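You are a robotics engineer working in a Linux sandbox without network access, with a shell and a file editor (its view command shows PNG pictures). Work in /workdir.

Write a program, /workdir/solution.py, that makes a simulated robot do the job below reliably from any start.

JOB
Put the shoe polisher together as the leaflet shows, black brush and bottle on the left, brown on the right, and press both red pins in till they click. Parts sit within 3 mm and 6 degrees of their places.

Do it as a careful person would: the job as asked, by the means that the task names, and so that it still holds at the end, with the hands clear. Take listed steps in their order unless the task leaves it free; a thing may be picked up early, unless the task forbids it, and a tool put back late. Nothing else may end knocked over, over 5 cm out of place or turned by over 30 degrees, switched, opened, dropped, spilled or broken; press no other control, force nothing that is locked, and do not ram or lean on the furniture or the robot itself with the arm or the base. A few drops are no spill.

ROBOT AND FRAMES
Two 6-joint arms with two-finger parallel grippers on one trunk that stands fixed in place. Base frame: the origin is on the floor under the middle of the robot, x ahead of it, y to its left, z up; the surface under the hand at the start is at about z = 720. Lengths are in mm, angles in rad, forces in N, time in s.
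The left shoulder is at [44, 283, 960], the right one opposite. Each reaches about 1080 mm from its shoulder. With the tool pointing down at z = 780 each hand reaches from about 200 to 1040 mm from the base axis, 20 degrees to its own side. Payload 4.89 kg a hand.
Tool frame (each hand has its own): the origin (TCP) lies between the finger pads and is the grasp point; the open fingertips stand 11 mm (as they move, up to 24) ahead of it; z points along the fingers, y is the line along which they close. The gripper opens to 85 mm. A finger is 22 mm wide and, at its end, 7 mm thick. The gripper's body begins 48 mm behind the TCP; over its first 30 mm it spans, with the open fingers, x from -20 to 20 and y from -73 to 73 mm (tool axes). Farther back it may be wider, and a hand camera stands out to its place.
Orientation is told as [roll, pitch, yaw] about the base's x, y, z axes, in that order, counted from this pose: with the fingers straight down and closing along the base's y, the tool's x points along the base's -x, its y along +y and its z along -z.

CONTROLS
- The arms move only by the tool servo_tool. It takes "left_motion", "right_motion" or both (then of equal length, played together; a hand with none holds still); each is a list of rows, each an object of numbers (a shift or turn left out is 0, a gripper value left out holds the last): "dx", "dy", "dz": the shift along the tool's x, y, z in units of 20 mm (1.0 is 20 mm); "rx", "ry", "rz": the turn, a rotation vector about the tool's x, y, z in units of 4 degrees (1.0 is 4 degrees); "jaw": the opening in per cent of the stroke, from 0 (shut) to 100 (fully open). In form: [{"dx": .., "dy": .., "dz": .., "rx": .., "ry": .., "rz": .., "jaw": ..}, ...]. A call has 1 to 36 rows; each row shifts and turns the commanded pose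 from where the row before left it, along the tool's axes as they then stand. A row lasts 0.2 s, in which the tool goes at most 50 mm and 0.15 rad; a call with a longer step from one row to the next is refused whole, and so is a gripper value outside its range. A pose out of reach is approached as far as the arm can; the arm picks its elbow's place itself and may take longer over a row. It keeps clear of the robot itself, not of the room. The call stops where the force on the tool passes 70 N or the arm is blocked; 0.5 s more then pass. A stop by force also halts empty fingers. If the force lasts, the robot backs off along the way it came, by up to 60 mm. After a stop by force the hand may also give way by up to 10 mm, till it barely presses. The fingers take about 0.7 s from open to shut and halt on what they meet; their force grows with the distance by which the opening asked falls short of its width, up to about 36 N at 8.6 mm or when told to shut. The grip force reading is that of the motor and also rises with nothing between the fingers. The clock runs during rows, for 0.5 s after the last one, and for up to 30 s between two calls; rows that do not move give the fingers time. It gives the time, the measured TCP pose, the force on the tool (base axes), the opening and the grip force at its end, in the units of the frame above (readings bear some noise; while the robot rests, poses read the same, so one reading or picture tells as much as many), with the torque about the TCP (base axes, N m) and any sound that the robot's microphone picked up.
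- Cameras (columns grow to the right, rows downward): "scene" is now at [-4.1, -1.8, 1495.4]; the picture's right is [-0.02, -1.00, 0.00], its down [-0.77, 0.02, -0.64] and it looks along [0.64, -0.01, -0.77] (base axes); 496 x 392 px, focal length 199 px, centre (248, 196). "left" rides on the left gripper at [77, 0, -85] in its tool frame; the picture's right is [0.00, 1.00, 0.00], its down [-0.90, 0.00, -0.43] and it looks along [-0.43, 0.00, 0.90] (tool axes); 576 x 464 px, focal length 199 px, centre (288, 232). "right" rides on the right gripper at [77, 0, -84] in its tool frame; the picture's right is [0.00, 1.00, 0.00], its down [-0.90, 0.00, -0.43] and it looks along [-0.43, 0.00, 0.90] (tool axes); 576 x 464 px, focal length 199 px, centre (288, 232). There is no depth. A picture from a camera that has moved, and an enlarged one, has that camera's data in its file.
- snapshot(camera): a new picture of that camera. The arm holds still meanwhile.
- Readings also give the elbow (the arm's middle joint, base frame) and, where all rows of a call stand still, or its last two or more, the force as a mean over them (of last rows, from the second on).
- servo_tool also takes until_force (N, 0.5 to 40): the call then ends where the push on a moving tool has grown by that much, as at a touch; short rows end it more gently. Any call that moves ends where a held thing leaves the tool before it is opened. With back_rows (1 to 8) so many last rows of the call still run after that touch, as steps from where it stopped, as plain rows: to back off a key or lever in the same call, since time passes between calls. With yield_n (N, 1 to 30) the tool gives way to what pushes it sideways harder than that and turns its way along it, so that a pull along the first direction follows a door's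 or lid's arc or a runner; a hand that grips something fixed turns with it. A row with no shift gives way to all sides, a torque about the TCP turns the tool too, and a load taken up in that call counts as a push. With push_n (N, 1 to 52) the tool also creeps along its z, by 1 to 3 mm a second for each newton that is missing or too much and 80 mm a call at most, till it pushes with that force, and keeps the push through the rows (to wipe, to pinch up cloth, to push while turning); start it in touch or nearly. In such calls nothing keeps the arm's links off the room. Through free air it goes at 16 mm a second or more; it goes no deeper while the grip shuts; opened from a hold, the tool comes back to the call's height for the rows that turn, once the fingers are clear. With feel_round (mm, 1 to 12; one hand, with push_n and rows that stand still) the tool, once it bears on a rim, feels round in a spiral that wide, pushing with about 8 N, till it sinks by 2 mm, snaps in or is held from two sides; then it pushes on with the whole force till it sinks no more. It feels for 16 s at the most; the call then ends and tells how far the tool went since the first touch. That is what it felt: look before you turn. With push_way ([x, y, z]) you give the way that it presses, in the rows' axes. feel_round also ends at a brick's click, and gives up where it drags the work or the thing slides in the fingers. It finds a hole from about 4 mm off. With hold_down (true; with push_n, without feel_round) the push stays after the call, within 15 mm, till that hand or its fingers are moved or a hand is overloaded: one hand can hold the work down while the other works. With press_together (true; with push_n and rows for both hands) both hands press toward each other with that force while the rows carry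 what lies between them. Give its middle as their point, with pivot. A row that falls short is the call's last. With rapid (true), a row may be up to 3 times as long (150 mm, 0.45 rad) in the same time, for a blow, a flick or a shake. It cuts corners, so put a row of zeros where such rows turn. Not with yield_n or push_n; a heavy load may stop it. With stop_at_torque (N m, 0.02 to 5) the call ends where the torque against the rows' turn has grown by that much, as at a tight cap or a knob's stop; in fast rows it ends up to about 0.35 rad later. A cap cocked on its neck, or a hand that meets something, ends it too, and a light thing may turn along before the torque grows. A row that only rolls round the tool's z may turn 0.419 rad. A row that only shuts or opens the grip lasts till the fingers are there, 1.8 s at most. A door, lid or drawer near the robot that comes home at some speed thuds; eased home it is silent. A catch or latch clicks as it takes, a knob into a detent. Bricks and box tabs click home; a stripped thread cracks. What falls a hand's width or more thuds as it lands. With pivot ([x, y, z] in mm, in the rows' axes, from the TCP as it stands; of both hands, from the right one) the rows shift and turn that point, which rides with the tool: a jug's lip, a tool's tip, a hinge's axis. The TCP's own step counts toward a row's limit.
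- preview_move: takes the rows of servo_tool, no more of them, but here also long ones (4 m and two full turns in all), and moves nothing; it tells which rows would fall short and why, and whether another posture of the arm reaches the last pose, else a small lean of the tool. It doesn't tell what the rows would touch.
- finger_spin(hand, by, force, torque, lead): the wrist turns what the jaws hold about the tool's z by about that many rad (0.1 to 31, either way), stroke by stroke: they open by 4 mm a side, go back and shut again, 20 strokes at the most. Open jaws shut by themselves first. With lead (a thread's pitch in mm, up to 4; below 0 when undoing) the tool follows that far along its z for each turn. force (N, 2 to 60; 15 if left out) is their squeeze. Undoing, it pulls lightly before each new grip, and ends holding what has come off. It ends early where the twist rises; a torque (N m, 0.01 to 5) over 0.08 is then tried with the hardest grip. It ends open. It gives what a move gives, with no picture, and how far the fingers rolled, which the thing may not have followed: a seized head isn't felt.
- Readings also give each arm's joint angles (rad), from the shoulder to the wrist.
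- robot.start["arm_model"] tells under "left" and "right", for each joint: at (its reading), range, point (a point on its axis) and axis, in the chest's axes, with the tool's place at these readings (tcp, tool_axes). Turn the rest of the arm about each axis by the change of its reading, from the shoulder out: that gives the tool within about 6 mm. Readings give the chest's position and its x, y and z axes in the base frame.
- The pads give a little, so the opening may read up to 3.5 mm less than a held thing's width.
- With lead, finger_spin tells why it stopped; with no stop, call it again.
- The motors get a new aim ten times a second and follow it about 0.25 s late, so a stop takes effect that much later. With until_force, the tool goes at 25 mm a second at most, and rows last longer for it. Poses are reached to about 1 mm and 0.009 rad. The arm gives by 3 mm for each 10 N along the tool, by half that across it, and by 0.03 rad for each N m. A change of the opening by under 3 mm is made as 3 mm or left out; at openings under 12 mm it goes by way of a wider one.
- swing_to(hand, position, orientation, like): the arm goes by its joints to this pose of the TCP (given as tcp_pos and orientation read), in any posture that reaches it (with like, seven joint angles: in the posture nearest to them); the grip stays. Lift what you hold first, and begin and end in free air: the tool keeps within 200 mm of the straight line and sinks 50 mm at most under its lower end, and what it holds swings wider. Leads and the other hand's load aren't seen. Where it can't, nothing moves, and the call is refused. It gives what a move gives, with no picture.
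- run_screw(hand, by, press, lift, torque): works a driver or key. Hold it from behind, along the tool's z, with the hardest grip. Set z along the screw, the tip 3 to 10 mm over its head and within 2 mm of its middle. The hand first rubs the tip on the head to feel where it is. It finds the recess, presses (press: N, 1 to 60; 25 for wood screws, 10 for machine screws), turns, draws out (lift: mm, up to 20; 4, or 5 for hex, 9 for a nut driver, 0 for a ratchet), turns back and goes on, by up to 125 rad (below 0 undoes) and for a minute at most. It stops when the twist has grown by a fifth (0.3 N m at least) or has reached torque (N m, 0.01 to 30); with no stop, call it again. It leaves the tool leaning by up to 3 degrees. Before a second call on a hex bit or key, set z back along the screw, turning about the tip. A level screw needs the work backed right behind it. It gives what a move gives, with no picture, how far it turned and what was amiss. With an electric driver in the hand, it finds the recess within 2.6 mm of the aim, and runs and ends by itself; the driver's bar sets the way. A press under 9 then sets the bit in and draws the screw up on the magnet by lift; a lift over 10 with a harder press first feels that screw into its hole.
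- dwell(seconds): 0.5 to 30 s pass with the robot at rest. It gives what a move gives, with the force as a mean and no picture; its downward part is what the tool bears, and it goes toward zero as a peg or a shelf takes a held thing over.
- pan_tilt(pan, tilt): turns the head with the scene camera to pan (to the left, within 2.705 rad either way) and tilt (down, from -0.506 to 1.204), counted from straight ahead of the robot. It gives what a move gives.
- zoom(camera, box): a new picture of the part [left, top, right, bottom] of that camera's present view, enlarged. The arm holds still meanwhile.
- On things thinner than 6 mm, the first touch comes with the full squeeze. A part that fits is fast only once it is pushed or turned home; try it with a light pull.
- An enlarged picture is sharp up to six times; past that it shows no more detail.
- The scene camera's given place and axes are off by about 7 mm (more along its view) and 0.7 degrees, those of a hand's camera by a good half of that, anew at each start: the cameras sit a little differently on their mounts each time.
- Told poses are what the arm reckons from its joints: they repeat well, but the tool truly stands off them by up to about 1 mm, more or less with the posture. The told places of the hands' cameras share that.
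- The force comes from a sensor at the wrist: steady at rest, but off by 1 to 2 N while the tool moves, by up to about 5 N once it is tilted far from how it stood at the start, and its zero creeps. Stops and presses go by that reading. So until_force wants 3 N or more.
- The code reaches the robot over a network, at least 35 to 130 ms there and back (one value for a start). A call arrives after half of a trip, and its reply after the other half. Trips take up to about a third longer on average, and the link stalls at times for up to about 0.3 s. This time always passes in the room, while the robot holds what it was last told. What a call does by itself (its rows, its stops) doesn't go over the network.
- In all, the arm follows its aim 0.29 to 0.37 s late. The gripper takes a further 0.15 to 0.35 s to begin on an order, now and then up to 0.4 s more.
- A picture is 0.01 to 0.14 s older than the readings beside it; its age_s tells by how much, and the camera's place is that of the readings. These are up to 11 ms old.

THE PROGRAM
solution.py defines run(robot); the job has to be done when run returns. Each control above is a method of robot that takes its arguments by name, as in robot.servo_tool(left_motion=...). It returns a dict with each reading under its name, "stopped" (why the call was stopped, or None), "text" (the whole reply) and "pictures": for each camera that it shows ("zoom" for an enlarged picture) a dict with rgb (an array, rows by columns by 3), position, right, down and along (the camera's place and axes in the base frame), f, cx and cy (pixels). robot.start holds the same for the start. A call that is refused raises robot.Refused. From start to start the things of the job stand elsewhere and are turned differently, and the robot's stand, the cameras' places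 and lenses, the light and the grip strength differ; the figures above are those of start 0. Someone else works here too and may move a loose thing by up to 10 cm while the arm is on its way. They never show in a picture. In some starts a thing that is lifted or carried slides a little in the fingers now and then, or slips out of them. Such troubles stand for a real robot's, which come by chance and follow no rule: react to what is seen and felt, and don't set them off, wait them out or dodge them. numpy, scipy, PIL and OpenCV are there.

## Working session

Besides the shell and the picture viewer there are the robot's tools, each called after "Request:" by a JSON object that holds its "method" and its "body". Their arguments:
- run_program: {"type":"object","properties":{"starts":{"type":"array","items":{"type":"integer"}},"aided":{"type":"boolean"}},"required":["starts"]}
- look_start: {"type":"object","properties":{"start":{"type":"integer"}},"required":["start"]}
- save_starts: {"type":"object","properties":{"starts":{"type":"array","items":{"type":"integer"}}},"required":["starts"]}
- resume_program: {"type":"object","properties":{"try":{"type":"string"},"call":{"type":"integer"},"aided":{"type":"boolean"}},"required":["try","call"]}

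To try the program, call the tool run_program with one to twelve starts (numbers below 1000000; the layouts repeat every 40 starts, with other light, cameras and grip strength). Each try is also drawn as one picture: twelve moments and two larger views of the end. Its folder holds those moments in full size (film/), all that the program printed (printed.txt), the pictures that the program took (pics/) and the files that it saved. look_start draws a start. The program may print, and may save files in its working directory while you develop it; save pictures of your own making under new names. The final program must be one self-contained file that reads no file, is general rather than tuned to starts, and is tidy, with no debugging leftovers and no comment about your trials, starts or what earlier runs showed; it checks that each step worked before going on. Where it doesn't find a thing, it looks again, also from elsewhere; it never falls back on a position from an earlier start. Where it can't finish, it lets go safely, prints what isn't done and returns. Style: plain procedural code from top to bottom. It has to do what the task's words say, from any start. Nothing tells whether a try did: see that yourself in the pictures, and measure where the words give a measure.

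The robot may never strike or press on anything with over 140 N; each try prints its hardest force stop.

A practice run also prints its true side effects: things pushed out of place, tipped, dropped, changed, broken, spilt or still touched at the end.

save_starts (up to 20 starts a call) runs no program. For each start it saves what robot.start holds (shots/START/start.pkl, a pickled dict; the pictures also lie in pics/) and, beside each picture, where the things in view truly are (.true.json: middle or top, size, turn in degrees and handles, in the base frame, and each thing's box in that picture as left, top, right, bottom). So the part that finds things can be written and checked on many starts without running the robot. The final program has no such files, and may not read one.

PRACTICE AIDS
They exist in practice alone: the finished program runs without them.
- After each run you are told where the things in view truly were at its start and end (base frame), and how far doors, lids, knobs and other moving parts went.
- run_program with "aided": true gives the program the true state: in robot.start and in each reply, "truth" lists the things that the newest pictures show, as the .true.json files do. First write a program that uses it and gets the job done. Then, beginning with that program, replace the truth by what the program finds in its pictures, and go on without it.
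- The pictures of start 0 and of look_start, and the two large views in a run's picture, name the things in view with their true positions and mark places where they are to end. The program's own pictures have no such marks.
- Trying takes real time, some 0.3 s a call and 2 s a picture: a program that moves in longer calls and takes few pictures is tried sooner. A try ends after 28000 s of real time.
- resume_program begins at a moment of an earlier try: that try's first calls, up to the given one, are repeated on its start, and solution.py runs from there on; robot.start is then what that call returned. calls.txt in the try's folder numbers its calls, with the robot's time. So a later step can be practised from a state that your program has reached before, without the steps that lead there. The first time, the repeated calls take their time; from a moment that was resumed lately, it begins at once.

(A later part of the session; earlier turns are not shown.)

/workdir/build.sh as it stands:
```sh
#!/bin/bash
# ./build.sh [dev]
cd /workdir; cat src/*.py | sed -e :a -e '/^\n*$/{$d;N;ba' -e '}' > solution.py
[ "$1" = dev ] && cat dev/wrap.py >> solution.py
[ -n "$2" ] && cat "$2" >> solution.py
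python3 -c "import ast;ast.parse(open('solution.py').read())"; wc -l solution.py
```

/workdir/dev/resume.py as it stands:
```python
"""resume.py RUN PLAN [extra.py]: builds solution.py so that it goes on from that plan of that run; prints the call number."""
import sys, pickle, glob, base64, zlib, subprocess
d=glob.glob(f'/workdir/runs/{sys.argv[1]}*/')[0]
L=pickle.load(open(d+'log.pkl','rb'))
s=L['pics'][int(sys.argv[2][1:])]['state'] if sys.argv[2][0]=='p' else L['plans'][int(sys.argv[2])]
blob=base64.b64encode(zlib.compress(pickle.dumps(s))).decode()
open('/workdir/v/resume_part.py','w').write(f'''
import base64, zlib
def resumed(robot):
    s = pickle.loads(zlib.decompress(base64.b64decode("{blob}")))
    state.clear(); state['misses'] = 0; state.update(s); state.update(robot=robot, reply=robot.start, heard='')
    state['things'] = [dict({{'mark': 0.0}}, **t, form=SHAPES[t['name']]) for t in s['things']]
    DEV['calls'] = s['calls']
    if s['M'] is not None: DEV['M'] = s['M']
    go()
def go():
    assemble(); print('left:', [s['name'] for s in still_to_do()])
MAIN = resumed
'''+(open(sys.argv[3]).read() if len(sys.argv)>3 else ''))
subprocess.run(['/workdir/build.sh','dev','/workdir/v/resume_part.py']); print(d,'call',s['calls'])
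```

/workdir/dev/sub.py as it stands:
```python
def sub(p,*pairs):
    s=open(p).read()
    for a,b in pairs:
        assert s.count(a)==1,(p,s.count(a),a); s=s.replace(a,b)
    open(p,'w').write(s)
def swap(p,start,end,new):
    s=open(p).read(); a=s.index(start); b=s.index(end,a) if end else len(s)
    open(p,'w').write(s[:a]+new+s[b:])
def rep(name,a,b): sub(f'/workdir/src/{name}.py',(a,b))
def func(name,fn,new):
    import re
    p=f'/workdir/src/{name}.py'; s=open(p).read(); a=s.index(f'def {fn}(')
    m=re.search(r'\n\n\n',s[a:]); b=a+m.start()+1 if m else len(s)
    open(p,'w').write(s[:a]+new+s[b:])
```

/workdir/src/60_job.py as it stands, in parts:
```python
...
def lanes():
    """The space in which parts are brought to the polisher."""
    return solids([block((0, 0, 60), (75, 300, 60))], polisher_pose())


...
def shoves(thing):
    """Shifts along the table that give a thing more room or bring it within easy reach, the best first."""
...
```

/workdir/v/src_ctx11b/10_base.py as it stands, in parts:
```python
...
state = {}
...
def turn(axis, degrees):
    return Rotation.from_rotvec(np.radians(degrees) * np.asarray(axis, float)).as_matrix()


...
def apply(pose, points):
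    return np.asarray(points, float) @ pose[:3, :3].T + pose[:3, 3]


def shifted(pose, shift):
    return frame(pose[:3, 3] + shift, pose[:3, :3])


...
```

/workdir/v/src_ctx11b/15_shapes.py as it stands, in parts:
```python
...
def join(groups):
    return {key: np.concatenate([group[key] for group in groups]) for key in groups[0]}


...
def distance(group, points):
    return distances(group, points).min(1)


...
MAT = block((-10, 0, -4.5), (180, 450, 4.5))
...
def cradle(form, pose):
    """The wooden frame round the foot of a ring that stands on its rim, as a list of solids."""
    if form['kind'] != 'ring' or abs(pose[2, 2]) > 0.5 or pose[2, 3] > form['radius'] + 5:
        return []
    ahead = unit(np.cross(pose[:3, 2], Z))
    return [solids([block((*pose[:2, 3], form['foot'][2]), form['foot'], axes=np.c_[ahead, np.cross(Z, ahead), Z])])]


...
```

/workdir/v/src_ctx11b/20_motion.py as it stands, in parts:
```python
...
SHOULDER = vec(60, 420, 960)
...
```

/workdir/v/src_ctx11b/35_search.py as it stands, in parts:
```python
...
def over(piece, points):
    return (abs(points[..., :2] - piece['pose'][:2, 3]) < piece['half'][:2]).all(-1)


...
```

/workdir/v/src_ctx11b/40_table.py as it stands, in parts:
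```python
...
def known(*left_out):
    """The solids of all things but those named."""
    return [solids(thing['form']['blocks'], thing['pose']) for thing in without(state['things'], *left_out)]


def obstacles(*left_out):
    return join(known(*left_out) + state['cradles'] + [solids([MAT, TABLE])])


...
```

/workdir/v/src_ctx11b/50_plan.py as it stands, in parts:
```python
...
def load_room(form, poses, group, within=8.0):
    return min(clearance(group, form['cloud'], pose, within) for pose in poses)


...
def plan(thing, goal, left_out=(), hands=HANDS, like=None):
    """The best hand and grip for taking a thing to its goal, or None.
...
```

View /workdir/v/a.png

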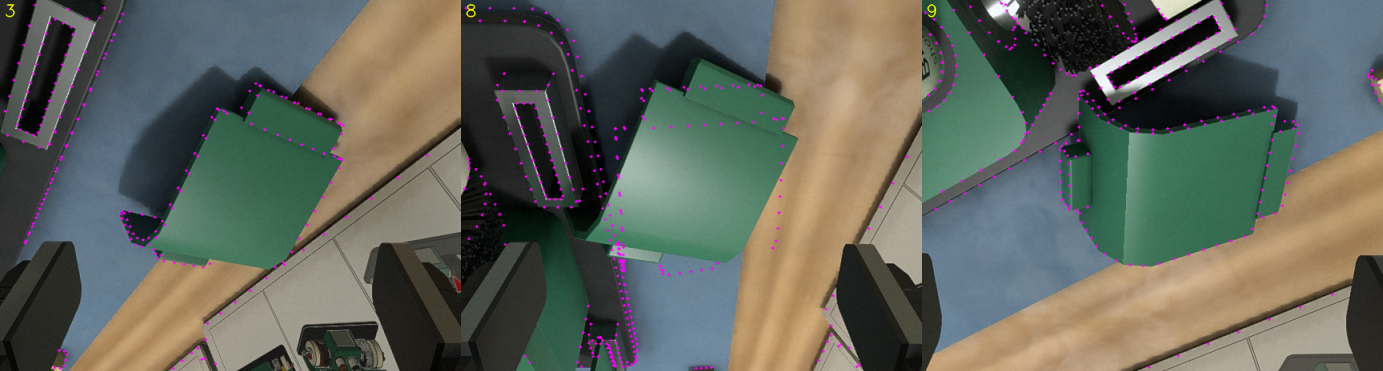

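```bash
cd /workdir && cat > v/e.py <<'EOF'
exec(open('/workdir/dev/sub.py').read())
func('60_job', 'shoves', '''def shoves(thing):
    """Shifts along the table that give a thing more room and bring it within easy reach, the best first."""
    form, around, hull = thing['form'], obstacles(thing), apply(thing['pose'], thing['form']['hull'])
    below_mat = max(-hull[:, 2].min(), 0) * over(MAT, hull).any()
    pose, crowd = shifted(thing['pose'], (2.5 + below_mat) * Z), join(known(thing) + state['cradles'] + [lanes()])
    snug, middle = load_room(form, [pose], around), MAT['pose'][:2, 3]
    if snug < -2.5 or cradle(form, thing['pose']):
        return []
    bounds = np.maximum(abs(pose[:2, 3] - middle) + 1, MAT['half'][:2] - 20)
    found = []
    for angle, length in product(range(0, 360, 15), (15, 25, 40, 60)):
        way = turn(Z, angle) @ X
        path = [shifted(pose, way * part) for part in np.linspace(5, length, 6)]
        if (abs(path[-1][:2, 3] - middle) < bounds).all() and load_room(form, path, around) > min(snug, 1.5) - 1:
            space = np.minimum(distance(crowd, apply(path[-1], form['few skin'][:, :3])), 40).mean()
            margin = max(load_room(form, path[-1:], crowd, 20), 0)
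            stretch = np.linalg.norm(abs((state['base']['left'] @ path[-1])[:2, 3]) - SHOULDER[:2])
            found.append((0.1 * max(stretch - 880, 0) + 0.02 * length - space - 0.5 * margin, way, length))

    def hard_to_take(entry):
        job = plan(dict(thing, pose=shifted(thing['pose'], entry[1] * entry[2])), None, [thing])
        return not job or job['cost'] > 3.5

    found.sort(key=lambda entry: entry[0])
    return sorted(found[:24], key=hard_to_take) + found[24:]
''')
EOF
python3 v/e.py; python3 dev/resume.py 051_start37 19; export OMP_NUM_THREADS=1; (timeout 500 python3 dev/t_far.py 051_start37 20 30 0 > v/d2.txt 2>&1 & timeout 500 python3 dev/t_far.py 051_start37 20 30 1 > v/d3.txt 2>&1; wait); cut -c1-220 v/d2.txt v/d3.txt
```

```text
2435 solution.py
/workdir/runs/051_start37/ call 589
0 [174.  80.] z [ 0.1 -0.9  0.4] <[174.  80.]> lean35 <[149.  74.]> [gu l2.1/15/15] OK l2.1/55/10 11s
6 [155. -25.] z [ 0.9 -0.3  0.4] <[155. -25.]> lean20 <[155. -85.]> [gu r3.2/26/25a] OK l2.1/55/10 14s
11 [211. 130.] z [0.  0.9 0.4] <[211. 130.]> lean35 <[199. 108.]> [gu l5.2/49/50a] OK l1.7/55/10 15s
14 [200. 140.] z [-0.  -0.9  0.4] <[200. 140.]> lean35 <[157.  98.]> [gu l3.1/13/10a] OK l1.7/55/10 9s
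20 [177.  29.] z [ 0.  -0.9  0.4] <[177.  29.]> lean35 <[171.  16.]> lean35 <[164.   3.]> [gu r2.2/45/45] OK l2.2/55/10 20s
28 [178. -97.] z [-0.   0.9  0.4] <[178. -97.]> lean20 <[158. -62.]> OK l2.1/55/10 3s
failed 0 of 30
0 [174.  80.] z [ 0.1 -0.9  0.4] <[174.  80.]> lean35 <[149.  74.]> [gu l2.1/15/15] OK l2.1/55/10 10s
2 [166. -33.] z [ 0.7 -0.5  0.4] <[166. -33.]> lean20 <[166.  27.]> lean20 <[166.  12.]> lean20 <[166.  -3.]> lean20 <[166. -18.]> lean20 <[166. -78.]> [gu r4.1/29/25a] OK l2.1/55/10 39s
5 [150. -20.] z [-0.9  0.2  0.4] <[150. -20.]> lean20 <[146. -34.]> lean20 <[142. -20.]> <[142. -20.]> <[142. -20.]> <[142. -20.]> <[142. -20.]> <[142. -20.]> <[142. -20.]> <[142. -20.]> 54s
22 [202. -38.] z [0.1 0.9 0.4] <[202. -38.]> <[202. -38.]> <[202. -38.]> <[202. -38.]> <[202. -38.]> <[202. -38.]> <[202. -38.]> <[202. -38.]> <[202. -38.]> <[202. -38.]> <[202. -38.]> <[202. -38.]> 68s
27 [193. 121.] z [-0.2 -0.9  0.5] <[193. 121.]> lean20 <[163.  69.]> [gu r1.7/35/35] OK l2.1/55/10 8s
28 [207. -92.] z [ 0.3 -0.9  0.4] <[207. -92.]> <[207. -92.]> <[207. -92.]> <[207. -92.]> <[207. -92.]> <[207. -92.]> <[207. -92.]> <[207. -92.]> <[207. -92.]> <[207. -92.]> <[207. -92.]> <[207. -92.]> 52s
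failed 3 of 30
```

Request:
{"method": "resume_program", "body": {"try": "051_start37", "call": 589, "aided": true}}

```text
start 37: the program ran to its end; ended at 1415 s after 98 calls; force stops 0; side effects: none; picture: runs/053_start37/film.png
truly, at the start (base frame, mm): metal flange middle [785.0, 320.0, 747.0], turned 0.0 degrees; black brush wheel middle [895.0, 365.0, 772.0], turned 0.0 degrees; yellow spacer middle [785.0, 420.0, 742.0], turned 180.0 degrees; felt buff middle [895.0, 432.0, 771.0], turned 1.0 degrees; metal flange middle [785.0, 370.0, 747.0], turned 0.0 degrees; green splash guard middle [972.0, 110.0, 736.0], turned -6.0 degrees; black cream bottle middle [662.0, 329.0, 766.0], turned -154.0 degrees; metal flange middle [785.0, -260.0, 747.0], turned 0.0 degrees; brown brush wheel middle [895.0, -305.0, 772.0], turned -1.0 degrees; yellow spacer middle [785.0, -360.0, 742.0], turned 180.0 degrees; felt buff middle [895.0, -372.0, 771.0], turned 1.0 degrees; metal flange middle [785.0, -310.0, 747.0], turned 0.0 degrees; green splash guard middle [872.0, -218.0, 736.0], turned 10.0 degrees; brown cream bottle middle [675.0, -224.0, 766.0], turned 15.0 degrees; red locking pin middle [767.0, 464.0, 736.0], turned 83.0 degrees; red locking pin middle [701.0, -288.0, 736.0], turned -79.0 degrees
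truly, at the end (base frame, mm): black brush wheel middle [800.0, 127.0, 795.0], turned -180.0 degrees; felt buff middle [800.0, 170.0, 795.0], turned 180.0 degrees; metal flange middle [800.0, 186.0, 795.0], turned -180.0 degrees; green splash guard middle [836.0, 145.0, 803.0], turned -90.0 degrees; black cream bottle middle [801.0, 58.0, 844.0], turned -150.0 degrees; metal flange middle [800.0, -48.0, 795.0], turned -180.0 degrees; brown brush wheel middle [800.0, -67.0, 795.0], turned -180.0 degrees; yellow spacer middle [800.0, -90.0, 795.0], turned -180.0 degrees; felt buff middle [800.0, -110.0, 795.0], turned -180.0 degrees; metal flange middle [800.0, -125.0, 795.0], turned 0.0 degrees; green splash guard middle [836.0, -87.0, 803.0], turned -90.0 degrees; brown cream bottle middle [801.0, 1.0, 844.0], turned 3.0 degrees; red locking pin middle [800.0, -137.0, 799.0], turned -133.0 degrees
left: []
```

```bash
cd /workdir && grep -E "NOTE|PLAN|PRINT|Error|until=8|confirm" runs/053_start37/trace.txt | cut -c1-210 | sed 's/array//g' | head -50
```

```text
[ 593 1220.6] NOTE no plan 0 guard
[ 593 1220.6] NOTE look again guard [172.4  81.    6.8] 0.84 loosen<assemble<go
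[ 597 1229.8] confirm guard [3, 4] True mark 0.74 [172.1  80.3   6.6] moved [-0.3 -0.7 -0.2] axis [  1. -90.  44.] (truth-est [-0.1 -0.3  0.4] tilt 64)
[ 601 1238.2] NOTE no plan 1 guard
[ 605 1256.8]   l shove<loosen<assemble 10 rows  until=8 p [200.3  92.4  30.8] miss [-0.2  0.7  0.7] F [1.5, 1.8, 1.2] gap 0.0 
[ 607 1258.9] NOTE look again guard [148.3  74.    6.6] 0.83 shove<loosen<assemble
[ 611 1266.6] confirm guard [8, 9] True mark 0.87 [153.5  68.3   6.9] moved [ 5.2 -5.7  0.3] axis [  3. -91.  42.] (truth-est [ 0.5 -0.3  0.1] tilt 65)
[ 611 1266.6] NOTE shove True ['guard'] loosen<assemble<go
[ 630 1293.4] NOTE polisher ([0.0, 0.0, 0.0], 0.0) -> ([0.34, -0.17, 0.0], 0.07) [([800.0, 30.0, 777.0], -90.0)] assemble<go<resumed
[ 634 1299.5] PLAN 2 6.0s ('guard', ([153.5,  68.3,   6.9])) ('left', 'cost 2.1 lean 15/15 to', ([-140. ,   60. ,    7.7]), 'grip', ([-59.4,   0. ,  33.8]), 76, 72, '')
[ 638 1313.3] confirm guard [25, 26] True mark 0.82 [153.4  68.6   6.8] moved [-0.1  0.3 -0.1] axis [  3. -90.  43.] (truth-est [ 0.6 -0.6  0.2] tilt 65)
[ 652 1339.9] confirm guard [27, 28] True mark 0.85 [-137.5   57.5    7.2] moved [ 1.8 -2.4  0.5] axis [  3. -90.  43.] (truth-est [ 0.5 -0.5 -0.2] tilt 65)
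[ 656 1344.9] PLAN 3 0.4s ('guard', ([-137.5,   57.5,    7.2])) ('left', 'cost 2.0 lean 55/10 to', ([ 38.2, 115.9,  74. ]), 'grip', ([-16.4,   0. ,  71.7]), 52, 48, '')
[ 660 1354.5] confirm guard [32, 33] True mark 0.73 [-137.4   57.1    7.2] moved [ 0.  -0.4 -0. ] axis [  3. -91.  42.] (truth-est [ 0.4 -0.1 -0.2] tilt 65)
[ 682 1408.1] confirm guard [38, 39] True mark 0.90 [ 35.7 115.7  73.8] moved [-2.   0.4 -0.7] axis [ -4.  -0. 100.] (truth-est [ 0.3 -0.7  0.2] tilt 3)
[ 687 1414.2] PRINT left: []
[ 687 1414.2] NOTE memory 231 MB cpu 21
```

```bash
cd /workdir; ls; ls v | head -50; cat build.sh; wc -l src/*; ls runs | tail -20
```

```text
build.sh
dev
mont.py
pics
runs
shots
solution.py
src
start0
v
a.png
b.png
b1.pkl
b2.pkl
bot.png
buff.png
bump.py
c1.pkl
c2.pkl
d2.txt
d3.txt
dbg.py
drop.py
drop2.py
e.py
final_041.py
final_049.py
fl1.png
fl2.png
hub.png
o1
o1.txt
o2
o2.txt
o3
p1.txt
p2.txt
pin.png
resume_part.py
s0.png
s1.png
short.py
sp.png
src_ctx10a
src_ctx11a
src_ctx11b
src_ctx3
src_ctx4
src_ctx5a
src_ctx6a
src_ctx7a
src_ctx8_start
src_ctx8a
src_ctx8b
src_ctx9a
src_ctx9b
t.py
t1.py
t2.py
t3.py
#!/bin/bash
# ./build.sh [dev]
cd /workdir; cat src/*.py | sed -e :a -e '/^\n*$/{$d;N;ba' -e '}' > solution.py
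[ "$1" = dev ] && cat dev/wrap.py >> solution.py
[ -n "$2" ] && cat "$2" >> solution.py
python3 -c "import ast;ast.parse(open('solution.py').read())"; wc -l solution.py
    96 src/10_base.py
   276 src/15_shapes.py
   116 src/20_motion.py
   199 src/30_fit.py
   210 src/35_search.py
   380 src/40_table.py
   291 src/50_plan.py
   671 src/60_job.py
  2239 total
045_start128
046_start128
047_start128
048_start128
049_start68
049_start69
049_start70
049_start71
049_start72
049_start73
050_start34
050_start35
050_start36
050_start37
050_start38
050_start39
051_start36
051_start37
052_start37
053_start37
```

```bash
cd /workdir; cat src/60_job*
```

```text
# ---------------------------------------------------------------- handling one part

def goal_at(pose, way, depth, push=10.0, **facts):
    """A place for a part: it goes there along `way`, the last `depth` mm of it inside or onto its seat."""
    return {'pose': pose, 'way': way, 'depth': depth, 'travel': depth + 16, 'push': push, 'final': pose, **facts}


def misplacement(thing, goal, pose):
    """How far a part falls short of a pose and how far aside it is, at its foot unless it is a ring, and its turn."""
    hull = thing['form']['hull']
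    foot = hull[hull[:, 2] < hull[:, 2].min() + 0.5].mean(0) * (thing['form']['kind'] != 'ring')
    miss = apply(pose, foot) - apply(thing['pose'], foot)
    short = miss @ goal['way']
    angle = degrees_between(thing['pose'][:3, 2], pose[:3, 2])
    if thing['name'] == 'guard':
        angle = np.degrees(np.linalg.norm(log(thing['pose'][:3, :3].T @ pose[:3, :3])))
    return short, np.linalg.norm(miss - short * goal['way']), angle


def stands_home(thing, goal):
    """Whether a pin, a bottle or a guard is seen upright and all the way down in its hole."""
    short, aside, angle = misplacement(thing, goal, goal['final'])
    return short < 3.2 and aside < 4.5 and angle < 8


def side_view(hand, thing, pose, opening):
    """Goes to a place beside and behind a tool pose and looks at a thing from there."""
    around = obstacles()
    places = [shifted(backed(pose, back), pose[:3, 1] * aside + Z * rise)
              for back, rise in ((45, 0), (25, 45), (70, -15)) for aside in (65, -65, 40, -40)]
    for place in sorted(places, key=lambda place: -room(hand, [place], round(gap(hand)), around, 20))[:2]:
        if posture(hand, place) and travel(hand, place, opening):
            return [close_look(hand, thing)]
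    return peek(hand, thing, [])


def approach(thing, job):
    """Goes over a thing and measures it from close by. Returns the plan as it then is, or None."""
    hand = job['hand']
    use(hand)
    views = side_view(hand, thing, backed(job['pick'], STAND_OFF), job['opening'])
    for _ in range(3):
        above = backed(job['pick'], STAND_OFF)
        if not travel(hand, above, job['opening']):
            thing['tried'].append((hand, job['pick']))
            return None
        views = views[-1:] + [close_look(hand, thing)]
        if not confirm(thing, views, max(FAIR - 0.08 * state['misses'], 0.3)):
            state['misses'] += 1
            forget(thing)
            return None
        job = plan(thing, job['goal'], hands=[hand], like=above)
        if not job:
            return None
        if close(above, backed(job['pick'], STAND_OFF), 25, 0.3):
            return job
    return None


def take(thing, job):
    """Grips a thing and lifts it; notes in the plan how it sits in the hand, and tells whether it does."""
    hand, pick, grip = job['hand'], job['pick'], job['grip']
    thing['tried'].append((hand, pick))
    move(hand, backed(pick, 35), opening=job['opening'], rest=3 * (abs(gap(hand) - job['opening']) > 3))
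    stopped = move(hand, backed(pick, 8), step=6, until_force=6) or move(hand, pick, step=2.5, until_force=6)
    if np.linalg.norm(tool(hand)[:3, 3] - pick[:3, 3]) < 3 or not stopped:
        set_jaw(hand, 0)
        if abs(gap(hand) - grip['width'] + 0.5) < 3.2 + 2 * (grip['entry'] is not grip['pose']):
            shift = (inv(tool(hand)) @ job['from'] - inv(grip['entry']))[:3, 3]
            job['held'] = shifted(inv(grip['pose']), shift * (1, 0, 1))
            snagged = move(hand, shifted(state['aim'][hand], 30 * job['lift']), step=5, until_force=20)
            if not snagged and holding(job):
                thing['tried'].pop()
                state['misses'] = 0
                return True
            if gap(hand) > 2:
                move(hand, pick, step=4, until_force=6)
        if gap(hand) > 2:
            set_jaw(hand, max(job['opening'], round(gap(hand)) + 6))
    move(hand, backed(state['aim'][hand], STAND_OFF))
    return False


def holding(job):
    return abs(gap(job['hand']) - job['grip']['width'] + 0.5) < 3.2


def anchor(view):
    """Takes out of a view the little by which the polisher in it stands off its place; tells whether that is all."""
    place, base = polisher_pose(), state['base'][view['camera']]
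    seen, support, _ = fit(SHAPES['polisher'], place, [view], (1, 1, 0.7, 0, 0, 0), known()[1:],
                           reaches=(2.5, 1.5, 1, 0.7))
    view['told'] = base @ place @ inv(seen) @ inv(base) @ view['told']
    return support > 0.55


def polisher_stands():
    """Whether the head's camera sees the polisher where it was."""
    return close(polisher_seen(look('scene', apply(polisher_pose(), 20 * Z), 200)), polisher_pose(), 3, 0.025)


def measure_held(thing, job):
    """Finds, with the cameras of both hands, how the part now sits in the fingers, in which it may have slid."""
    hand, form = job['hand'], thing['form']
    now = tool(hand)
    start = thing['pose'] = now @ job['held']
    views = peek(other_hand(hand), thing, [apply(now, state['seat'][hand][:3, 3])], now[:3, 1])
    views.append(close_look(hand, thing))
    job['adrift'] = not any([anchor(view) for view in views])
    others, pads = known(thing), inv(job['held']) @ frame(Z * (fingertip(job['grip']['width']) - 6))
    firm, slack = (0.7, 1.2, 0.7, 2, 3, 2), (2.5, 1.2, 2.5, 2.5, 6, 2.5)
    pose, mark = settle(form, start, views, others, slack if len(views) > 1 else firm, 0, pads)
    if len(views) > 1:
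        sag = now[:3, 1] * now[2, 1] - Z
        starts = [(shifted(start, length * sag), 0) for length in (4, 8)] + [(start, 9)]
        starts += [(start @ pads @ frame(axes=turn(Y, angle)) @ inv(pads), 5) for angle in (-36, -24, -12, 12, 24, 36)]
        rivals = [settle(form, slid, views, others, slack, span, pads) for slid, span in starts]
        rivals.append(settle(form, start, views, others, slack, 0, pads, wide=True))
        pose, mark = best_fit([(pose, mark)] + rivals, min(form['lead'], 0.1))
    if mark > 0.4:
        thing['pose'], job['held'] = pose, inv(now) @ pose


def tool_for(thing, job):
    """The tool pose that sets the held part at its goal."""
    place = job['to']
    if thing['name'] != 'guard':
        rest = place[:3, :3].T @ job['put'][:3, :3] @ job['held'][:3, :3]
        place = place @ frame(axes=exp(Z * np.arctan2(rest[1, 0] - rest[0, 1], rest[0, 0] + rest[1, 1])))
    return place @ inv(job['held'])


def can_put(thing, job):
    """Plans the put anew if the part has slid in the fingers; tells whether it can still go home."""
    hand, goal, form = job['hand'], job['goal'], thing['form']
    if close(job['put'], tool_for(thing, job), 4, 0.1):
        return True
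    options = stances(twins(form, goal['pose']), inv(job['held']), job['put'])
    put = plan_put(hand, form, goal, job['grip'], options, obstacles(thing))
    job.update(put or {})
    ready = shifted(tool_for(thing, job), -goal['way'] * goal['travel'])
    return bool(put) or room(hand, [ready], job['grip']['width'], obstacles(thing)) > 0


def push_home(hand, home, goal):
    """Pushes along the goal's way, easing any side load; returns how far short of home the tool stopped."""
    way = goal['way']
    for firmness in (1, 1, 1.5, 2):
        start = state['aim'][hand]
        lengths = [(home[:3, 3] - start[:3, 3]) @ way]
        while lengths[-1] > -3:
            lengths.append(lengths[-1] - (2 if abs(lengths[-1] - goal['depth']) < 7 or lengths[-1] < 7 else 5))
        play(hand, [shifted(start, way * (lengths[0] - length)) for length in lengths[1:]],
             until_force=firmness * goal['push'])
        short = (home[:3, 3] - tool(hand)[:3, 3]) @ way
        if not 1.5 < short < goal['depth'] - 6 or gap(hand) < 2:
            break
        force = vec(*state['reply'][hand + '_contact_force'])
        move(hand, shifted(state['aim'][hand], 0.25 * (force - way * (way @ force))))
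    return short


def line_up(thing, job):
    """Carries the held part to just before its goal, till it is seen to be in line; tells whether it can go in."""
    hand, goal = job['hand'], job['goal']
    for again in range(5):
        if not holding(job) or not can_put(thing, job):
            return False
        home = tool_for(thing, job)
        ready = shifted(home, -goal['way'] * goal['travel'])
        use(hand)
        if job.get('adrift') and not polisher_stands():
            return False
        if again and close(ready, tool(hand), 4, 0.08):
            return not move(hand, ready, shifted(home, -goal['way'] * (goal['depth'] + 8)), rest=2) and holding(job)
        travel(hand, ready, load=(thing, job['held']))
        if holding(job) and goal['depth']:
            measure_held(thing, job)
    return False


def bring_home(thing, job):
    """Carries the held part to its goal and pushes it in; tells whether it went in."""
    hand, goal, form = job['hand'], job['goal'], thing['form']
    way, rim = goal['way'], goal['depth'] - 6
    state['heard'] = ''
    for attempt in range(4):
        if not line_up(thing, job):
            return False
        home = tool_for(thing, job)
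        job['short'] = push_home(hand, home, goal)
        if goal['depth'] and job['short'] > rim and holding(job):
            here = state['aim'][hand]
            play(hand, [here] * 2, push_n=goal['push'], feel_round=2.5 if form['kind'] == 'pin' else 4 + attempt,
                 push_way=[float(v) for v in way @ here[:3, :3]])
            job['short'] = push_home(hand, home, goal)
        if form['kind'] == 'pin' and goal['depth'] and job['short'] < rim:
            move(hand, shifted(state['aim'][hand], way * (job['short'] + 2)), step=2)
        thing['pose'] = tool(hand) @ job['held']
        if not holding(job):
            return False
        threaded = form['kind'] == 'ring' and job['short'] < rim - 4 and misplacement(thing, goal, goal['pose'])[1] < 9
        if not goal['depth'] or threaded:
            return True
        if form['kind'] != 'ring' and job['short'] < rim:
            measure_held(thing, job)
            use(hand)
            short, aside, angle = misplacement(thing, goal, goal['pose'])
            if short < rim + 1 and aside < 4 and angle < 15:
                return True
        move(hand, shifted(state['aim'][hand], -way * (goal['travel'] - job['short'])), step=8)
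    return False


def let_go(hand, opening):
    if gap(hand) > 2:
        set_jaw(hand, max(opening, round(gap(hand)) + 4))
    move(hand, backed(state['aim'][hand], 20), step=7)
    move(hand, backed(state['aim'][hand], STAND_OFF - 20), rest=2)


def lay_down(thing, job):
    """Puts a part that won't go in back where it was taken."""
    hand = job['hand']
    use(hand)
    back = tool_for(thing, dict(job, to=job['from'], put=job['pick']))
    if room(hand, [shifted(back, 40 * job['lift']), back], job['grip']['width'], obstacles(thing)) < -1:
        back = job['pick']
    travel(hand, shifted(back, 40 * job['lift']), load=(thing, job['held']))
    if gap(hand) > 2:
        move(hand, back, step=3, until_force=5)
    thing['pose'] = tool(hand) @ job['held']
    thing['tried'].append((hand, job['pick']))
    let_go(hand, job['opening'])


def transfer(thing, job):
    """Takes a thing to the goal of a plan. Returns the plan if it was left there, or else None."""
    job = approach(thing, job)
    if not job:
        return None
    if take(thing, job):
        hand = job['hand']
        state['carried'] = thing, job
        job['kept'] = bring_home(thing, job)
        state['carried'] = None
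        if job['kept'] or gap(hand) < 2:
            thing['pose'] = tool(hand) @ job['held']
            let_go(hand, job['release'])
            use(hand)
            short, aside, _ = misplacement(thing, job['goal'], job['goal']['pose'])
            if job['kept'] or aside < 10 and short < job['goal']['travel']:
                return job
            print(f"The {thing['name']} slipped out of the fingers.")
            forget(thing)
            return None
        lay_down(thing, job)
    if thing['name'] != 'guard':
        thing['pose'] = thing['pose'] @ frame(axes=turn(Z, 11))  # the next grips meet other spots of a round part
    look_again(thing)
    return None


def seen_at_rest(hand, thing):
    """Measures a part that a hand has just left; tells whether it is there."""
    views = [close_look(hand, thing)]
    views += peek(hand, thing, eyes_of(views))
    return confirm(thing, views, 0.35) or confirm(thing, views + peek(hand, thing, eyes_of(views)), 0.35)


def fingertips_at(hand, thing, point, contact, choices, opening):
    """Of the given tool axes the pose with the most room that has a spot of the fingertips on a point."""
    around = obstacles(thing)
    poses = [frame(point - axes @ (contact(axes) + Z * fingertip(opening)), axes) for axes in choices]
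    return max(poses, key=lambda pose: room(hand, [pose, backed(pose, 45)], opening, around, 3))


def push_ring(hand, thing, goal, force):
    """Pushes a ring along the shaft with the fingers astride it; tells whether it then is home."""
    way, side = goal['way'], goal['side']
    face = goal['pose'][:3, 3] - way * thing['form']['thickness'] / 2 - 3 * Z
    choices = [polisher_pose()[:3, :3] @ turn(X, -12 * side) @ turn(Z, -yaw * side) @ DOWN for yaw in (90, -90)]
    opening = min(thing['form']['radius'] + 3, 22)
    home = fingertips_at(hand, thing, face, lambda axes: 11 * X * np.sign(way @ axes[:, 0]), choices, opening)
    start = shifted(home, -way * (max(misplacement(thing, goal, goal['pose'])[0], 0) + 10))
    if not travel(hand, shifted(start, 55 * Z), opening=opening) or move(hand, start, step=5, until_force=6):
        move(hand, shifted(start, 55 * Z))
        return False
    move(hand, shifted(home, 4 * way), step=2.5, until_force=force)
    short = (home[:3, 3] - tool(hand)[:3, 3]) @ way
    thing['pose'] = shifted(goal['pose'], -way * short)
    move(hand, shifted(state['aim'][hand], -6 * way), shifted(state['aim'][hand], 55 * Z - 6 * way), step=15)
    return abs(short) < 2.5


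def press_pin(hand, thing, goal, force):
    """Presses a pin that stands in its hole down with the shut fingers; tells whether it has clicked."""
    choices = [polisher_pose()[:3, :3] @ turn(Z, goal['side'] * yaw) @ DOWN for yaw in (-90, 90, 0, -45, 45)]
    top = apply(goal['final'], 8 * Z)
    pose = fingertips_at(hand, thing, top, lambda axes: -4 * goal['side'] * axes[1, 0] * X, choices, 0)
    if travel(hand, backed(pose, 45), opening=0):
        move(hand, backed(pose, 18))
        move(hand, backed(pose, -14), step=1.5, until_force=force)
        thing['pose'] = shifted(goal['final'], Z * max(tool(hand)[2, 3] - pose[2, 3], 0))
        move(hand, backed(pose, 45), opening=40, rest=2)
    return 'snap' in state['heard'] or 'click' in state['heard']


def secure(thing, job):
    """Checks a part that was left at its goal, helps a ring or a pin home, and tells whether it is home.

    A pin that stands high rests on the flange's rim: the flange is pushed back, and the pin has to be set anew.
< truncated lines 313-364 >
... _, pick in thing['tried']):
                found.append((cost, yaw, pose))
    return sorted(found, key=lambda entry: entry[0])


def rests_for(thing):
    """The ways in which a thing may be laid aside: its usual one, and for a fallen bottle or guard the present one."""
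    form, ups = thing['form'], np.array(twins(thing['form'], thing['pose']))[:, 2, :3]
    usual, present = form['rests'][0], max(form['rests'], key=lambda rest: (ups @ rest[2, :3]).max())
    fallen = form['kind'] in ('bottle', 'guard') and thing['pose'][2, 2] < 0.9
    return [usual, present] if fallen and present is not usual else [usual]


def own_step(thing, steps):
    return min((step for step in steps if step['name'] == thing['name']),
               key=lambda step: np.linalg.norm(step['pose'][:3, 3] - thing['pose'][:3, 3]))


def plan_later(thing, goal, steps, whole=True):
    """The plan for a thing, or only for its pick, as it will be once the steps before its own are done."""
    now, before = state['things'], [step for step in steps if step['number'] < goal['number']]
    gone = [min(loose(step['name']), default=None, key=lambda other: apart(other['pose'], step['pose']))
            for step in before]
    state['things'] = without(now, thing.get('was'), *gone, *loose('guard'))
    state['things'] += [{'name': step['name'], 'form': SHAPES[step['name']], 'pose': step['final'],
                         'fitted': step['number']} for step in before]
    job = plan(thing, goal if whole else None)
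    state['things'] = now
    return job


def set_aside(thing, goal, steps, keep_clear=None):
    """A plan to lay a thing on a free part of the mat, in a way from which it can be taken to its goal later.

    It is kept clear of the hand's way in the plan keep_clear.
    """
    ways = [solids(gripper_shape(keep_clear['opening']), backed(keep_clear[end], length))
            for end in ('pick', 'put') for length in (0, 30, STAND_OFF)] if keep_clear else []
    for rest in rests_for(thing) if plan(thing, None) else ():
        tested, best = [], (np.inf, None)
        for _, yaw, pose in free_places(thing, rest, ways):
            if len(tested) > 40 or any(was == yaw and np.linalg.norm(pose - other) < 110 for was, other in tested):
                continue
            tested.append((yaw, pose))
            later = plan_later(dict(thing, pose=pose, was=thing), goal, steps)
            job = later and plan(thing, goal_at(shifted(pose, 4 * Z * (thing['name'] == 'pin')), -Z, 0, 5))
            if job and job['cost'] + later['cost'] < best[0]:
                best = job['cost'] + later['cost'], job
            if best[0] < 3 + 0.15 * len(tested):
                break
        if best[1]:
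            return best[1]
    return None


def shoves(thing):
    """Shifts along the table that give a thing more room and bring it within easy reach, the best first."""
    form, around, hull = thing['form'], obstacles(thing), apply(thing['pose'], thing['form']['hull'])
    below_mat = max(-hull[:, 2].min(), 0) * over(MAT, hull).any()
    pose, crowd = shifted(thing['pose'], (2.5 + below_mat) * Z), join(known(thing) + state['cradles'] + [lanes()])
    snug, middle = load_room(form, [pose], around), MAT['pose'][:2, 3]
    if snug < -2.5 or cradle(form, thing['pose']):
        return []
    bounds = np.maximum(abs(pose[:2, 3] - middle) + 1, MAT['half'][:2] - 20)
    found = []
    for angle, length in product(range(0, 360, 15), (15, 25, 40, 60)):
        way = turn(Z, angle) @ X
        path = [shifted(pose, way * part) for part in np.linspace(5, length, 6)]
        if (abs(path[-1][:2, 3] - middle) < bounds).all() and load_room(form, path, around) > min(snug, 1.5) - 1:
            space = np.minimum(distance(crowd, apply(path[-1], form['few skin'][:, :3])), 40).mean()
            margin = max(load_room(form, path[-1:], crowd, 20), 0)
            stretch = np.linalg.norm(abs((state['base']['left'] @ path[-1])[:2, 3]) - SHOULDER[:2])
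            found.append((0.1 * max(stretch - 880, 0) + 0.02 * length - space - 0.5 * margin, way, length))

    def hard_to_take(entry):
        job = plan(dict(thing, pose=shifted(thing['pose'], entry[1] * entry[2])), None, [thing])
        return not job or job['cost'] > 3.5

    found.sort(key=lambda entry: entry[0])
    return sorted(found[:24], key=hard_to_take) + found[24:]


def shove(thing):
    """Pushes a thing that can't be gripped along the table with the shut fingers; tells whether it tried."""
    spot, hand = thing['pose'][:3, 3], nearer_hand(thing['pose'][:3, 3])
    body, around = solids(thing['form']['blocks'], thing['pose']), obstacles(thing)
    for (_, way, length), lean, sign in product(shoves(thing), (0, 20, 35, 50), (1, -1)):
        axes = turn(Y, -lean) @ np.c_[sign * way, sign * np.cross(way, Z), -Z]
        start = backed(frame((*spot[:2], ground(spot + way * length) + 3 + lean / 5), axes), fingertip(0))
        while clearance(body, hand_cloud(0), start, 5) < 4:
            start = shifted(start, -2 * way)
        poses = [shifted(start, height * Z) for height in (60, 30, 12)]
        poses += [shifted(start, part * way) for part in np.linspace(0, length + 5, 6)]
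        if room(hand, poses, 0, around) > 1.5:
            use(hand)
            if travel(hand, poses[0], opening=0) and not move(hand, start, step=4, until_force=5):
                move(hand, poses[-1], step=3, until_force=8)
                move(hand, shifted(state['aim'][hand], -3 * way))
            thing['pose'] = shifted(thing['pose'], way * max(way @ (tool(hand) - start)[:3, 3] - 2, 0))
            move(hand, shifted(state['aim'][hand], 60 * Z))
            look_again(thing)
            return True
    return False


def loosen(things, goal, by_force):
    """With no plan for any of the things, measures anew what lies round them and their goal, or shoves one of these."""
    spots = [goal['pose']] + [thing['pose'] for thing in things]
    near = [other for other in loose(*PARTS) if min(apart(other['pose'], spot) for spot in spots) < 130]
    near.sort(key=lambda other: min(apart(other['pose'], spot) for spot in spots))
    if not by_force or not any(shove(other) for other in blocked(things[0], goal) + near):
        for other in near:
            look_again(other)


def second_opinion(name):
    """Searches the table for the real parts, in case those that can't be taken are only look-alikes."""
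    things = loose(name)
    for thing in things:
        thing['name'] = 'look-alike'
    search(1)
    for thing in things:
        if missing(name):
            thing['name'] = name
        else:
            forget(thing)


def awkward(guard, steps):
    """Whether a guard lies against another part, or will be hard to take once the other parts are on."""
    parts = [solids(other['form']['blocks'], other['pose']) for other in without(loose(*PARTS), guard)]
    if parts and clearance(join(parts), guard['form']['cloud'], guard['pose'], 4) < 3:
        return True
    later = plan_later(guard, own_step(guard, steps), steps, whole=False)
    return not later or later['cost'] > 3.5


def make_room(thing, goal, steps, cost):
    """A loose thing without which the plan for a part would cost clearly less, and a plan to set it aside."""
    near = blocked(thing, goal)
    near += sorted((other for other in without(loose(*PARTS), thing, *near) if other['form']['kind'] != 'ring' and
                    min(apart(other['pose'], thing['pose']), apart(other['pose'], goal['pose'])) < 220),
                   key=lambda other: apart(other['pose'], thing['pose']))
    for group in [[other] for other in near] + [near] * (len(near) > 1):
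        freed = plan(thing, goal, group)
        if not freed or freed['cost'] > cost - 1:
            continue
        for other in group[::-1]:
            fewer = len(group) > 1 and plan(thing, goal, without(group, other))
            if fewer and fewer['cost'] < min(freed['cost'] + 1, cost - 1):
                group, freed = without(group, other), fewer
        for other in group:
            aside = set_aside(other, own_step(other, steps), steps, freed)
            if aside:
                return other, aside
    return None


def next_move(things, steps):
    """The thing to take next and its plan: one of `things` for its side of the next pair, or one that is in the way."""
    pair, hard = [step for step in steps if step['pair'] == steps[0]['pair']], []
    for thing in sorted(things, key=lambda thing: apart(thing['pose'], own_step(thing, pair)['pose'])):
        job = plan(thing, own_step(thing, pair))
        if job and job['cost'] < 3.2:
            return thing, job
        hard.append((job['cost'] if job else np.inf, thing, job))
    hard.sort(key=lambda entry: entry[0])
    for cost, thing, job in hard:
        goal = own_step(thing, pair)
        clearing = make_room(thing, goal, steps, cost)
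        if clearing or cost < 6:
            return clearing or (thing, job)
        aside = not blocked(thing, goal) and set_aside(thing, goal, steps)
        if aside:
            return thing, aside
    return hard[0][1:]


# ---------------------------------------------------------------- the job

def leaflet_steps():
    """The goals of the parts in the leaflet's order, for the polisher as it now stands."""
    steps, reach = [], COLLAR
    for left, right in (('flange', 'flange'), ('black brush', 'brown brush'), ('spacer', 'spacer'), ('buff', 'buff'),
                        ('flange', 'flange')):
        thickness = SHAPES[left]['thickness']
        for name, side in ((left, 1), (right, -1)):
            pose = frame((0, side * (reach + thickness / 2), SHAFT_HEIGHT), ALONG_Y)
            steps.append(goal_at(pose, -side * Y, SHAFT_END - reach, name=name, side=side))
        reach += thickness
    for side, flange in zip((1, -1), steps[-2:]):
        hole, off_flange = PIN_HOLE * (1, side, 1), turn(X, -3 * side)
        steps.append(goal_at(frame(hole, off_flange) @ frame(18 * Z), -off_flange @ Z, 10, 6, name='pin', side=side,
                             final=frame(hole + 8 * Z), flange=flange))
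    for name, side in (('black bottle', 1), ('brown bottle', -1)):
        steps.append(goal_at(frame(WELL * (1, side, 1) + 19 * Z), -Z, 18, name=name, side=side))
    for side in (1, -1):
        tongue = SOCKET * (1, side, 1) - 17 * Z
        steps.append(goal_at(frame(tongue + GUARD_MIDDLE), -Z, 17, name='guard', side=side,
                             final=frame(tongue, turn(Y, -1.5)) @ frame(GUARD_MIDDLE)))
    place = polisher_pose()
    for number, step in enumerate(steps, 1):
        step.update(number=number, pair=(number + 1) // 2, pose=place @ step['pose'], final=place @ step['final'],
                    way=place[:3, :3] @ step['way'])
    return steps


def still_to_do():
    """The steps whose part isn't home; a bottle or a guard that has left its place counts as loose again."""
    steps = leaflet_steps()
    for thing in state['things']:
        if thing['fitted'] and thing['form']['kind'] in ('bottle', 'guard'):
            thing['fitted'] *= stands_home(thing, steps[thing['fitted'] - 1])
    return [step for step in steps if not any(thing['fitted'] == step['number'] for thing in state['things'])]


def carry_out(thing, job):
    """Does a planned move and notes what came of it; tells whether the thing was left at the plan's goal."""
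    job = transfer(thing, job)
    if job and 'number' in job['goal']:
        thing['fitted'] = job['goal']['number']
        if not secure(thing, job):
            thing['fitted'] = 0
        else:
            thing['pose'] = job['goal']['final']
    elif job and not seen_at_rest(job['hand'], thing):
        forget(thing)
    thing['mark'] = 0.0
    return bool(job)


def clear_a_guard(steps, wanted):
    """Sets aside one guard for which `wanted` holds and that hasn't been moved yet; tells whether it tried."""
    for guard in loose('guard'):
        if 'cleared' not in guard and wanted(guard):
            guard['cleared'], spot = True, guard['pose'][:3, 3] * (1, 1, 0)
            job = set_aside(guard, own_step(guard, steps), steps)
            if job:
                carry_out(guard, job)
                if any(missing(name) for name in PARTS) and not missing('guard'):
                    state['lost at'] = spot
                    search(0)
                return True
    return False


def assemble():
    """Works through the steps in their order, with a limited number of efforts for each."""
    count = len(leaflet_steps())
    efforts, searches, stuck = np.zeros(count + 1), 0, 0
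    while True:
        keep_watch()
        todo = still_to_do()
        if not todo or efforts[todo[0]['number']] >= 24:
            return
        efforts[todo[0]['number']] += 1
        things = loose(todo[0]['name'])
        if not any(missing(name) for name in PARTS):
            searches = 0
        elif searches < 4 or not things and searches < 8:
            searches += 1
            if searches < 3 or not clear_a_guard(todo, lambda guard: guard['pose'][2, 2] < 0.95):
                search(searches % 4 - 1)
            continue
        if not things:
            return
        if len(todo) == count and clear_a_guard(todo, lambda guard: awkward(guard, todo)):
            continue
        thing, job = next_move(things, todo)
        if not job:
            loosen(things, todo[0], stuck > 0)
        stuck = 0 if job and carry_out(thing, job) else stuck + 1
        if stuck % 4 == 2:
            measure_polisher()
        elif stuck % 4 == 3:
            second_opinion(todo[0]['name'])
        elif stuck % 4 == 0 and stuck and job and any(thing is other for other in loose(*PARTS)):
            shove(thing)


def begin(robot):
    """Starts with the job's frame on the table under the hands, till the polisher is found."""
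    start = robot.start
    cameras = HANDS + ('scene',)
    state.clear()
    state.update(robot=robot, reply=start, heard='', misses=0, carried=None, things=[], cradles=[],
                 base={camera: frame((700, 0, 729)) for camera in cameras},
                 mount={camera: np.eye(4) for camera in cameras}, mat={camera: [] for camera in cameras},
                 lens={camera: optics(camera, start['pictures'][camera]) for camera in cameras})
    state['aim'] = {hand: tool(hand) for hand in HANDS}
    state['seat'] = {hand: inv(tool(hand)) @ viewpoint(state['lens'][hand]) for hand in HANDS}


def run(robot):
    begin(robot)
    try:
        if find_polisher() and survey():
            assemble()
        else:
            print('The polisher was not found.')
    except robot.Refused as refusal:
        print('The robot refused a call:', refusal)
        if state['carried']:
            lay_down(*state['carried'])
    for hand in HANDS:
        park(hand)
    for step in still_to_do():
        print(f"Not done: the {step['name']} on the {'left' if step['side'] > 0 else 'right'} is not fitted.")
```

```bash
cd /workdir; cp -r src v/src_ctx12a; ls runs/053_start37; cat runs/053_start37/printed.txt | tail -30; tail -40 runs/053_start37/calls.txt | cut -c1-220
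```

```text
calls.txt
film
film.png
log.pkl
pics
pics.bin
printed.txt
solution.py
trace.txt
left: []
648 1334.4 s servo_tool
649 1335.7 s servo_tool
650 1335.8 s zoom
651 1339.9 s servo_tool
652 1340.0 s zoom
653 1344.9 s servo_tool
654 1345.0 s zoom
655 1345.1 s zoom
656 1345.3 s zoom
657 1352.6 s servo_tool
658 1352.7 s zoom
659 1354.5 s servo_tool
660 1354.6 s zoom
661 1357.4 s servo_tool
662 1359.2 s servo_tool
663 1360.8 s servo_tool
664 1363.1 s servo_tool
665 1365.0 s servo_tool
666 1370.9 s servo_tool
667 1376.3 s servo_tool
668 1376.4 s zoom
669 1376.7 s zoom
670 1382.4 s servo_tool
671 1384.0 s servo_tool
672 1386.9 s servo_tool
673 1392.3 s servo_tool
674 1392.4 s zoom
675 1392.6 s zoom
676 1398.3 s servo_tool
677 1400.9 s servo_tool
678 1402.3 s servo_tool
679 1403.8 s servo_tool
680 1404.0 s zoom
681 1408.1 s servo_tool
682 1408.2 s zoom
683 1413.1 s servo_tool
684 1414.2 s servo_tool
685 1414.3 s zoom
686 1414.5 s zoom
687 1414.6 s zoom
```

```bash
cd /workdir; export OMP_NUM_THREADS=1; ./build.sh; awk 'length>120' solution.py; python3 dev/lint.py; diff v/final_049.py solution.py
```

```text
2239 solution.py
unused top ['run']
dups []
1988,1990c1988,1991
<     """Shifts along the table that give a thing more room, the best first."""
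<     form, pose, around = thing['form'], shifted(thing['pose'], 2.5 * Z), obstacles(thing)
<     crowd = join(known(thing) + state['cradles'] + [lanes()])
---
>     """Shifts along the table that give a thing more room and bring it within easy reach, the best first."""
>     form, around, hull = thing['form'], obstacles(thing), apply(thing['pose'], thing['form']['hull'])
>     below_mat = max(-hull[:, 2].min(), 0) * over(MAT, hull).any()
>     pose, crowd = shifted(thing['pose'], (2.5 + below_mat) * Z), join(known(thing) + state['cradles'] + [lanes()])
1991a1993,1994
>     if snug < -2.5 or cradle(form, thing['pose']):
>         return []
1995c1998,1999
<         path = [shifted(pose, turn(Z, angle) @ X * part) for part in np.linspace(5, length, 6)]
---
>         way = turn(Z, angle) @ X
>         path = [shifted(pose, way * part) for part in np.linspace(5, length, 6)]
1997,1999c2001,2011
<             points = apply(path[-1], form['few skin'][:, :3])
<             found.append((np.minimum(distance(crowd, points), 40).mean(), turn(Z, angle) @ X, length))
<     return sorted(found, key=lambda entry: -entry[0]) if snug > -2.5 and not cradle(form, thing['pose']) else []
---
>             space = np.minimum(distance(crowd, apply(path[-1], form['few skin'][:, :3])), 40).mean()
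>             margin = max(load_room(form, path[-1:], crowd, 20), 0)
>             stretch = np.linalg.norm(abs((state['base']['left'] @ path[-1])[:2, 3]) - SHOULDER[:2])
>             found.append((0.1 * max(stretch - 880, 0) + 0.02 * length - space - 0.5 * margin, way, length))
> 
>     def hard_to_take(entry):
>         job = plan(dict(thing, pose=shifted(thing['pose'], entry[1] * entry[2])), None, [thing])
>         return not job or job['cost'] > 3.5
> 
>     found.sort(key=lambda entry: entry[0])
>     return sorted(found[:24], key=hard_to_take) + found[24:]
2006,2008c2018,2020
<     for (_, way, length), sign in product(shoves(thing), (1, -1)):
<         axes = np.c_[sign * way, sign * np.cross(way, Z), -Z]
<         start = frame((*spot[:2], ground(spot) + 3 + fingertip(0)), axes)
---
>     for (_, way, length), lean, sign in product(shoves(thing), (0, 20, 35, 50), (1, -1)):
>         axes = turn(Y, -lean) @ np.c_[sign * way, sign * np.cross(way, Z), -Z]
>         start = backed(frame((*spot[:2], ground(spot + way * length) + 3 + lean / 5), axes), fingertip(0))
```

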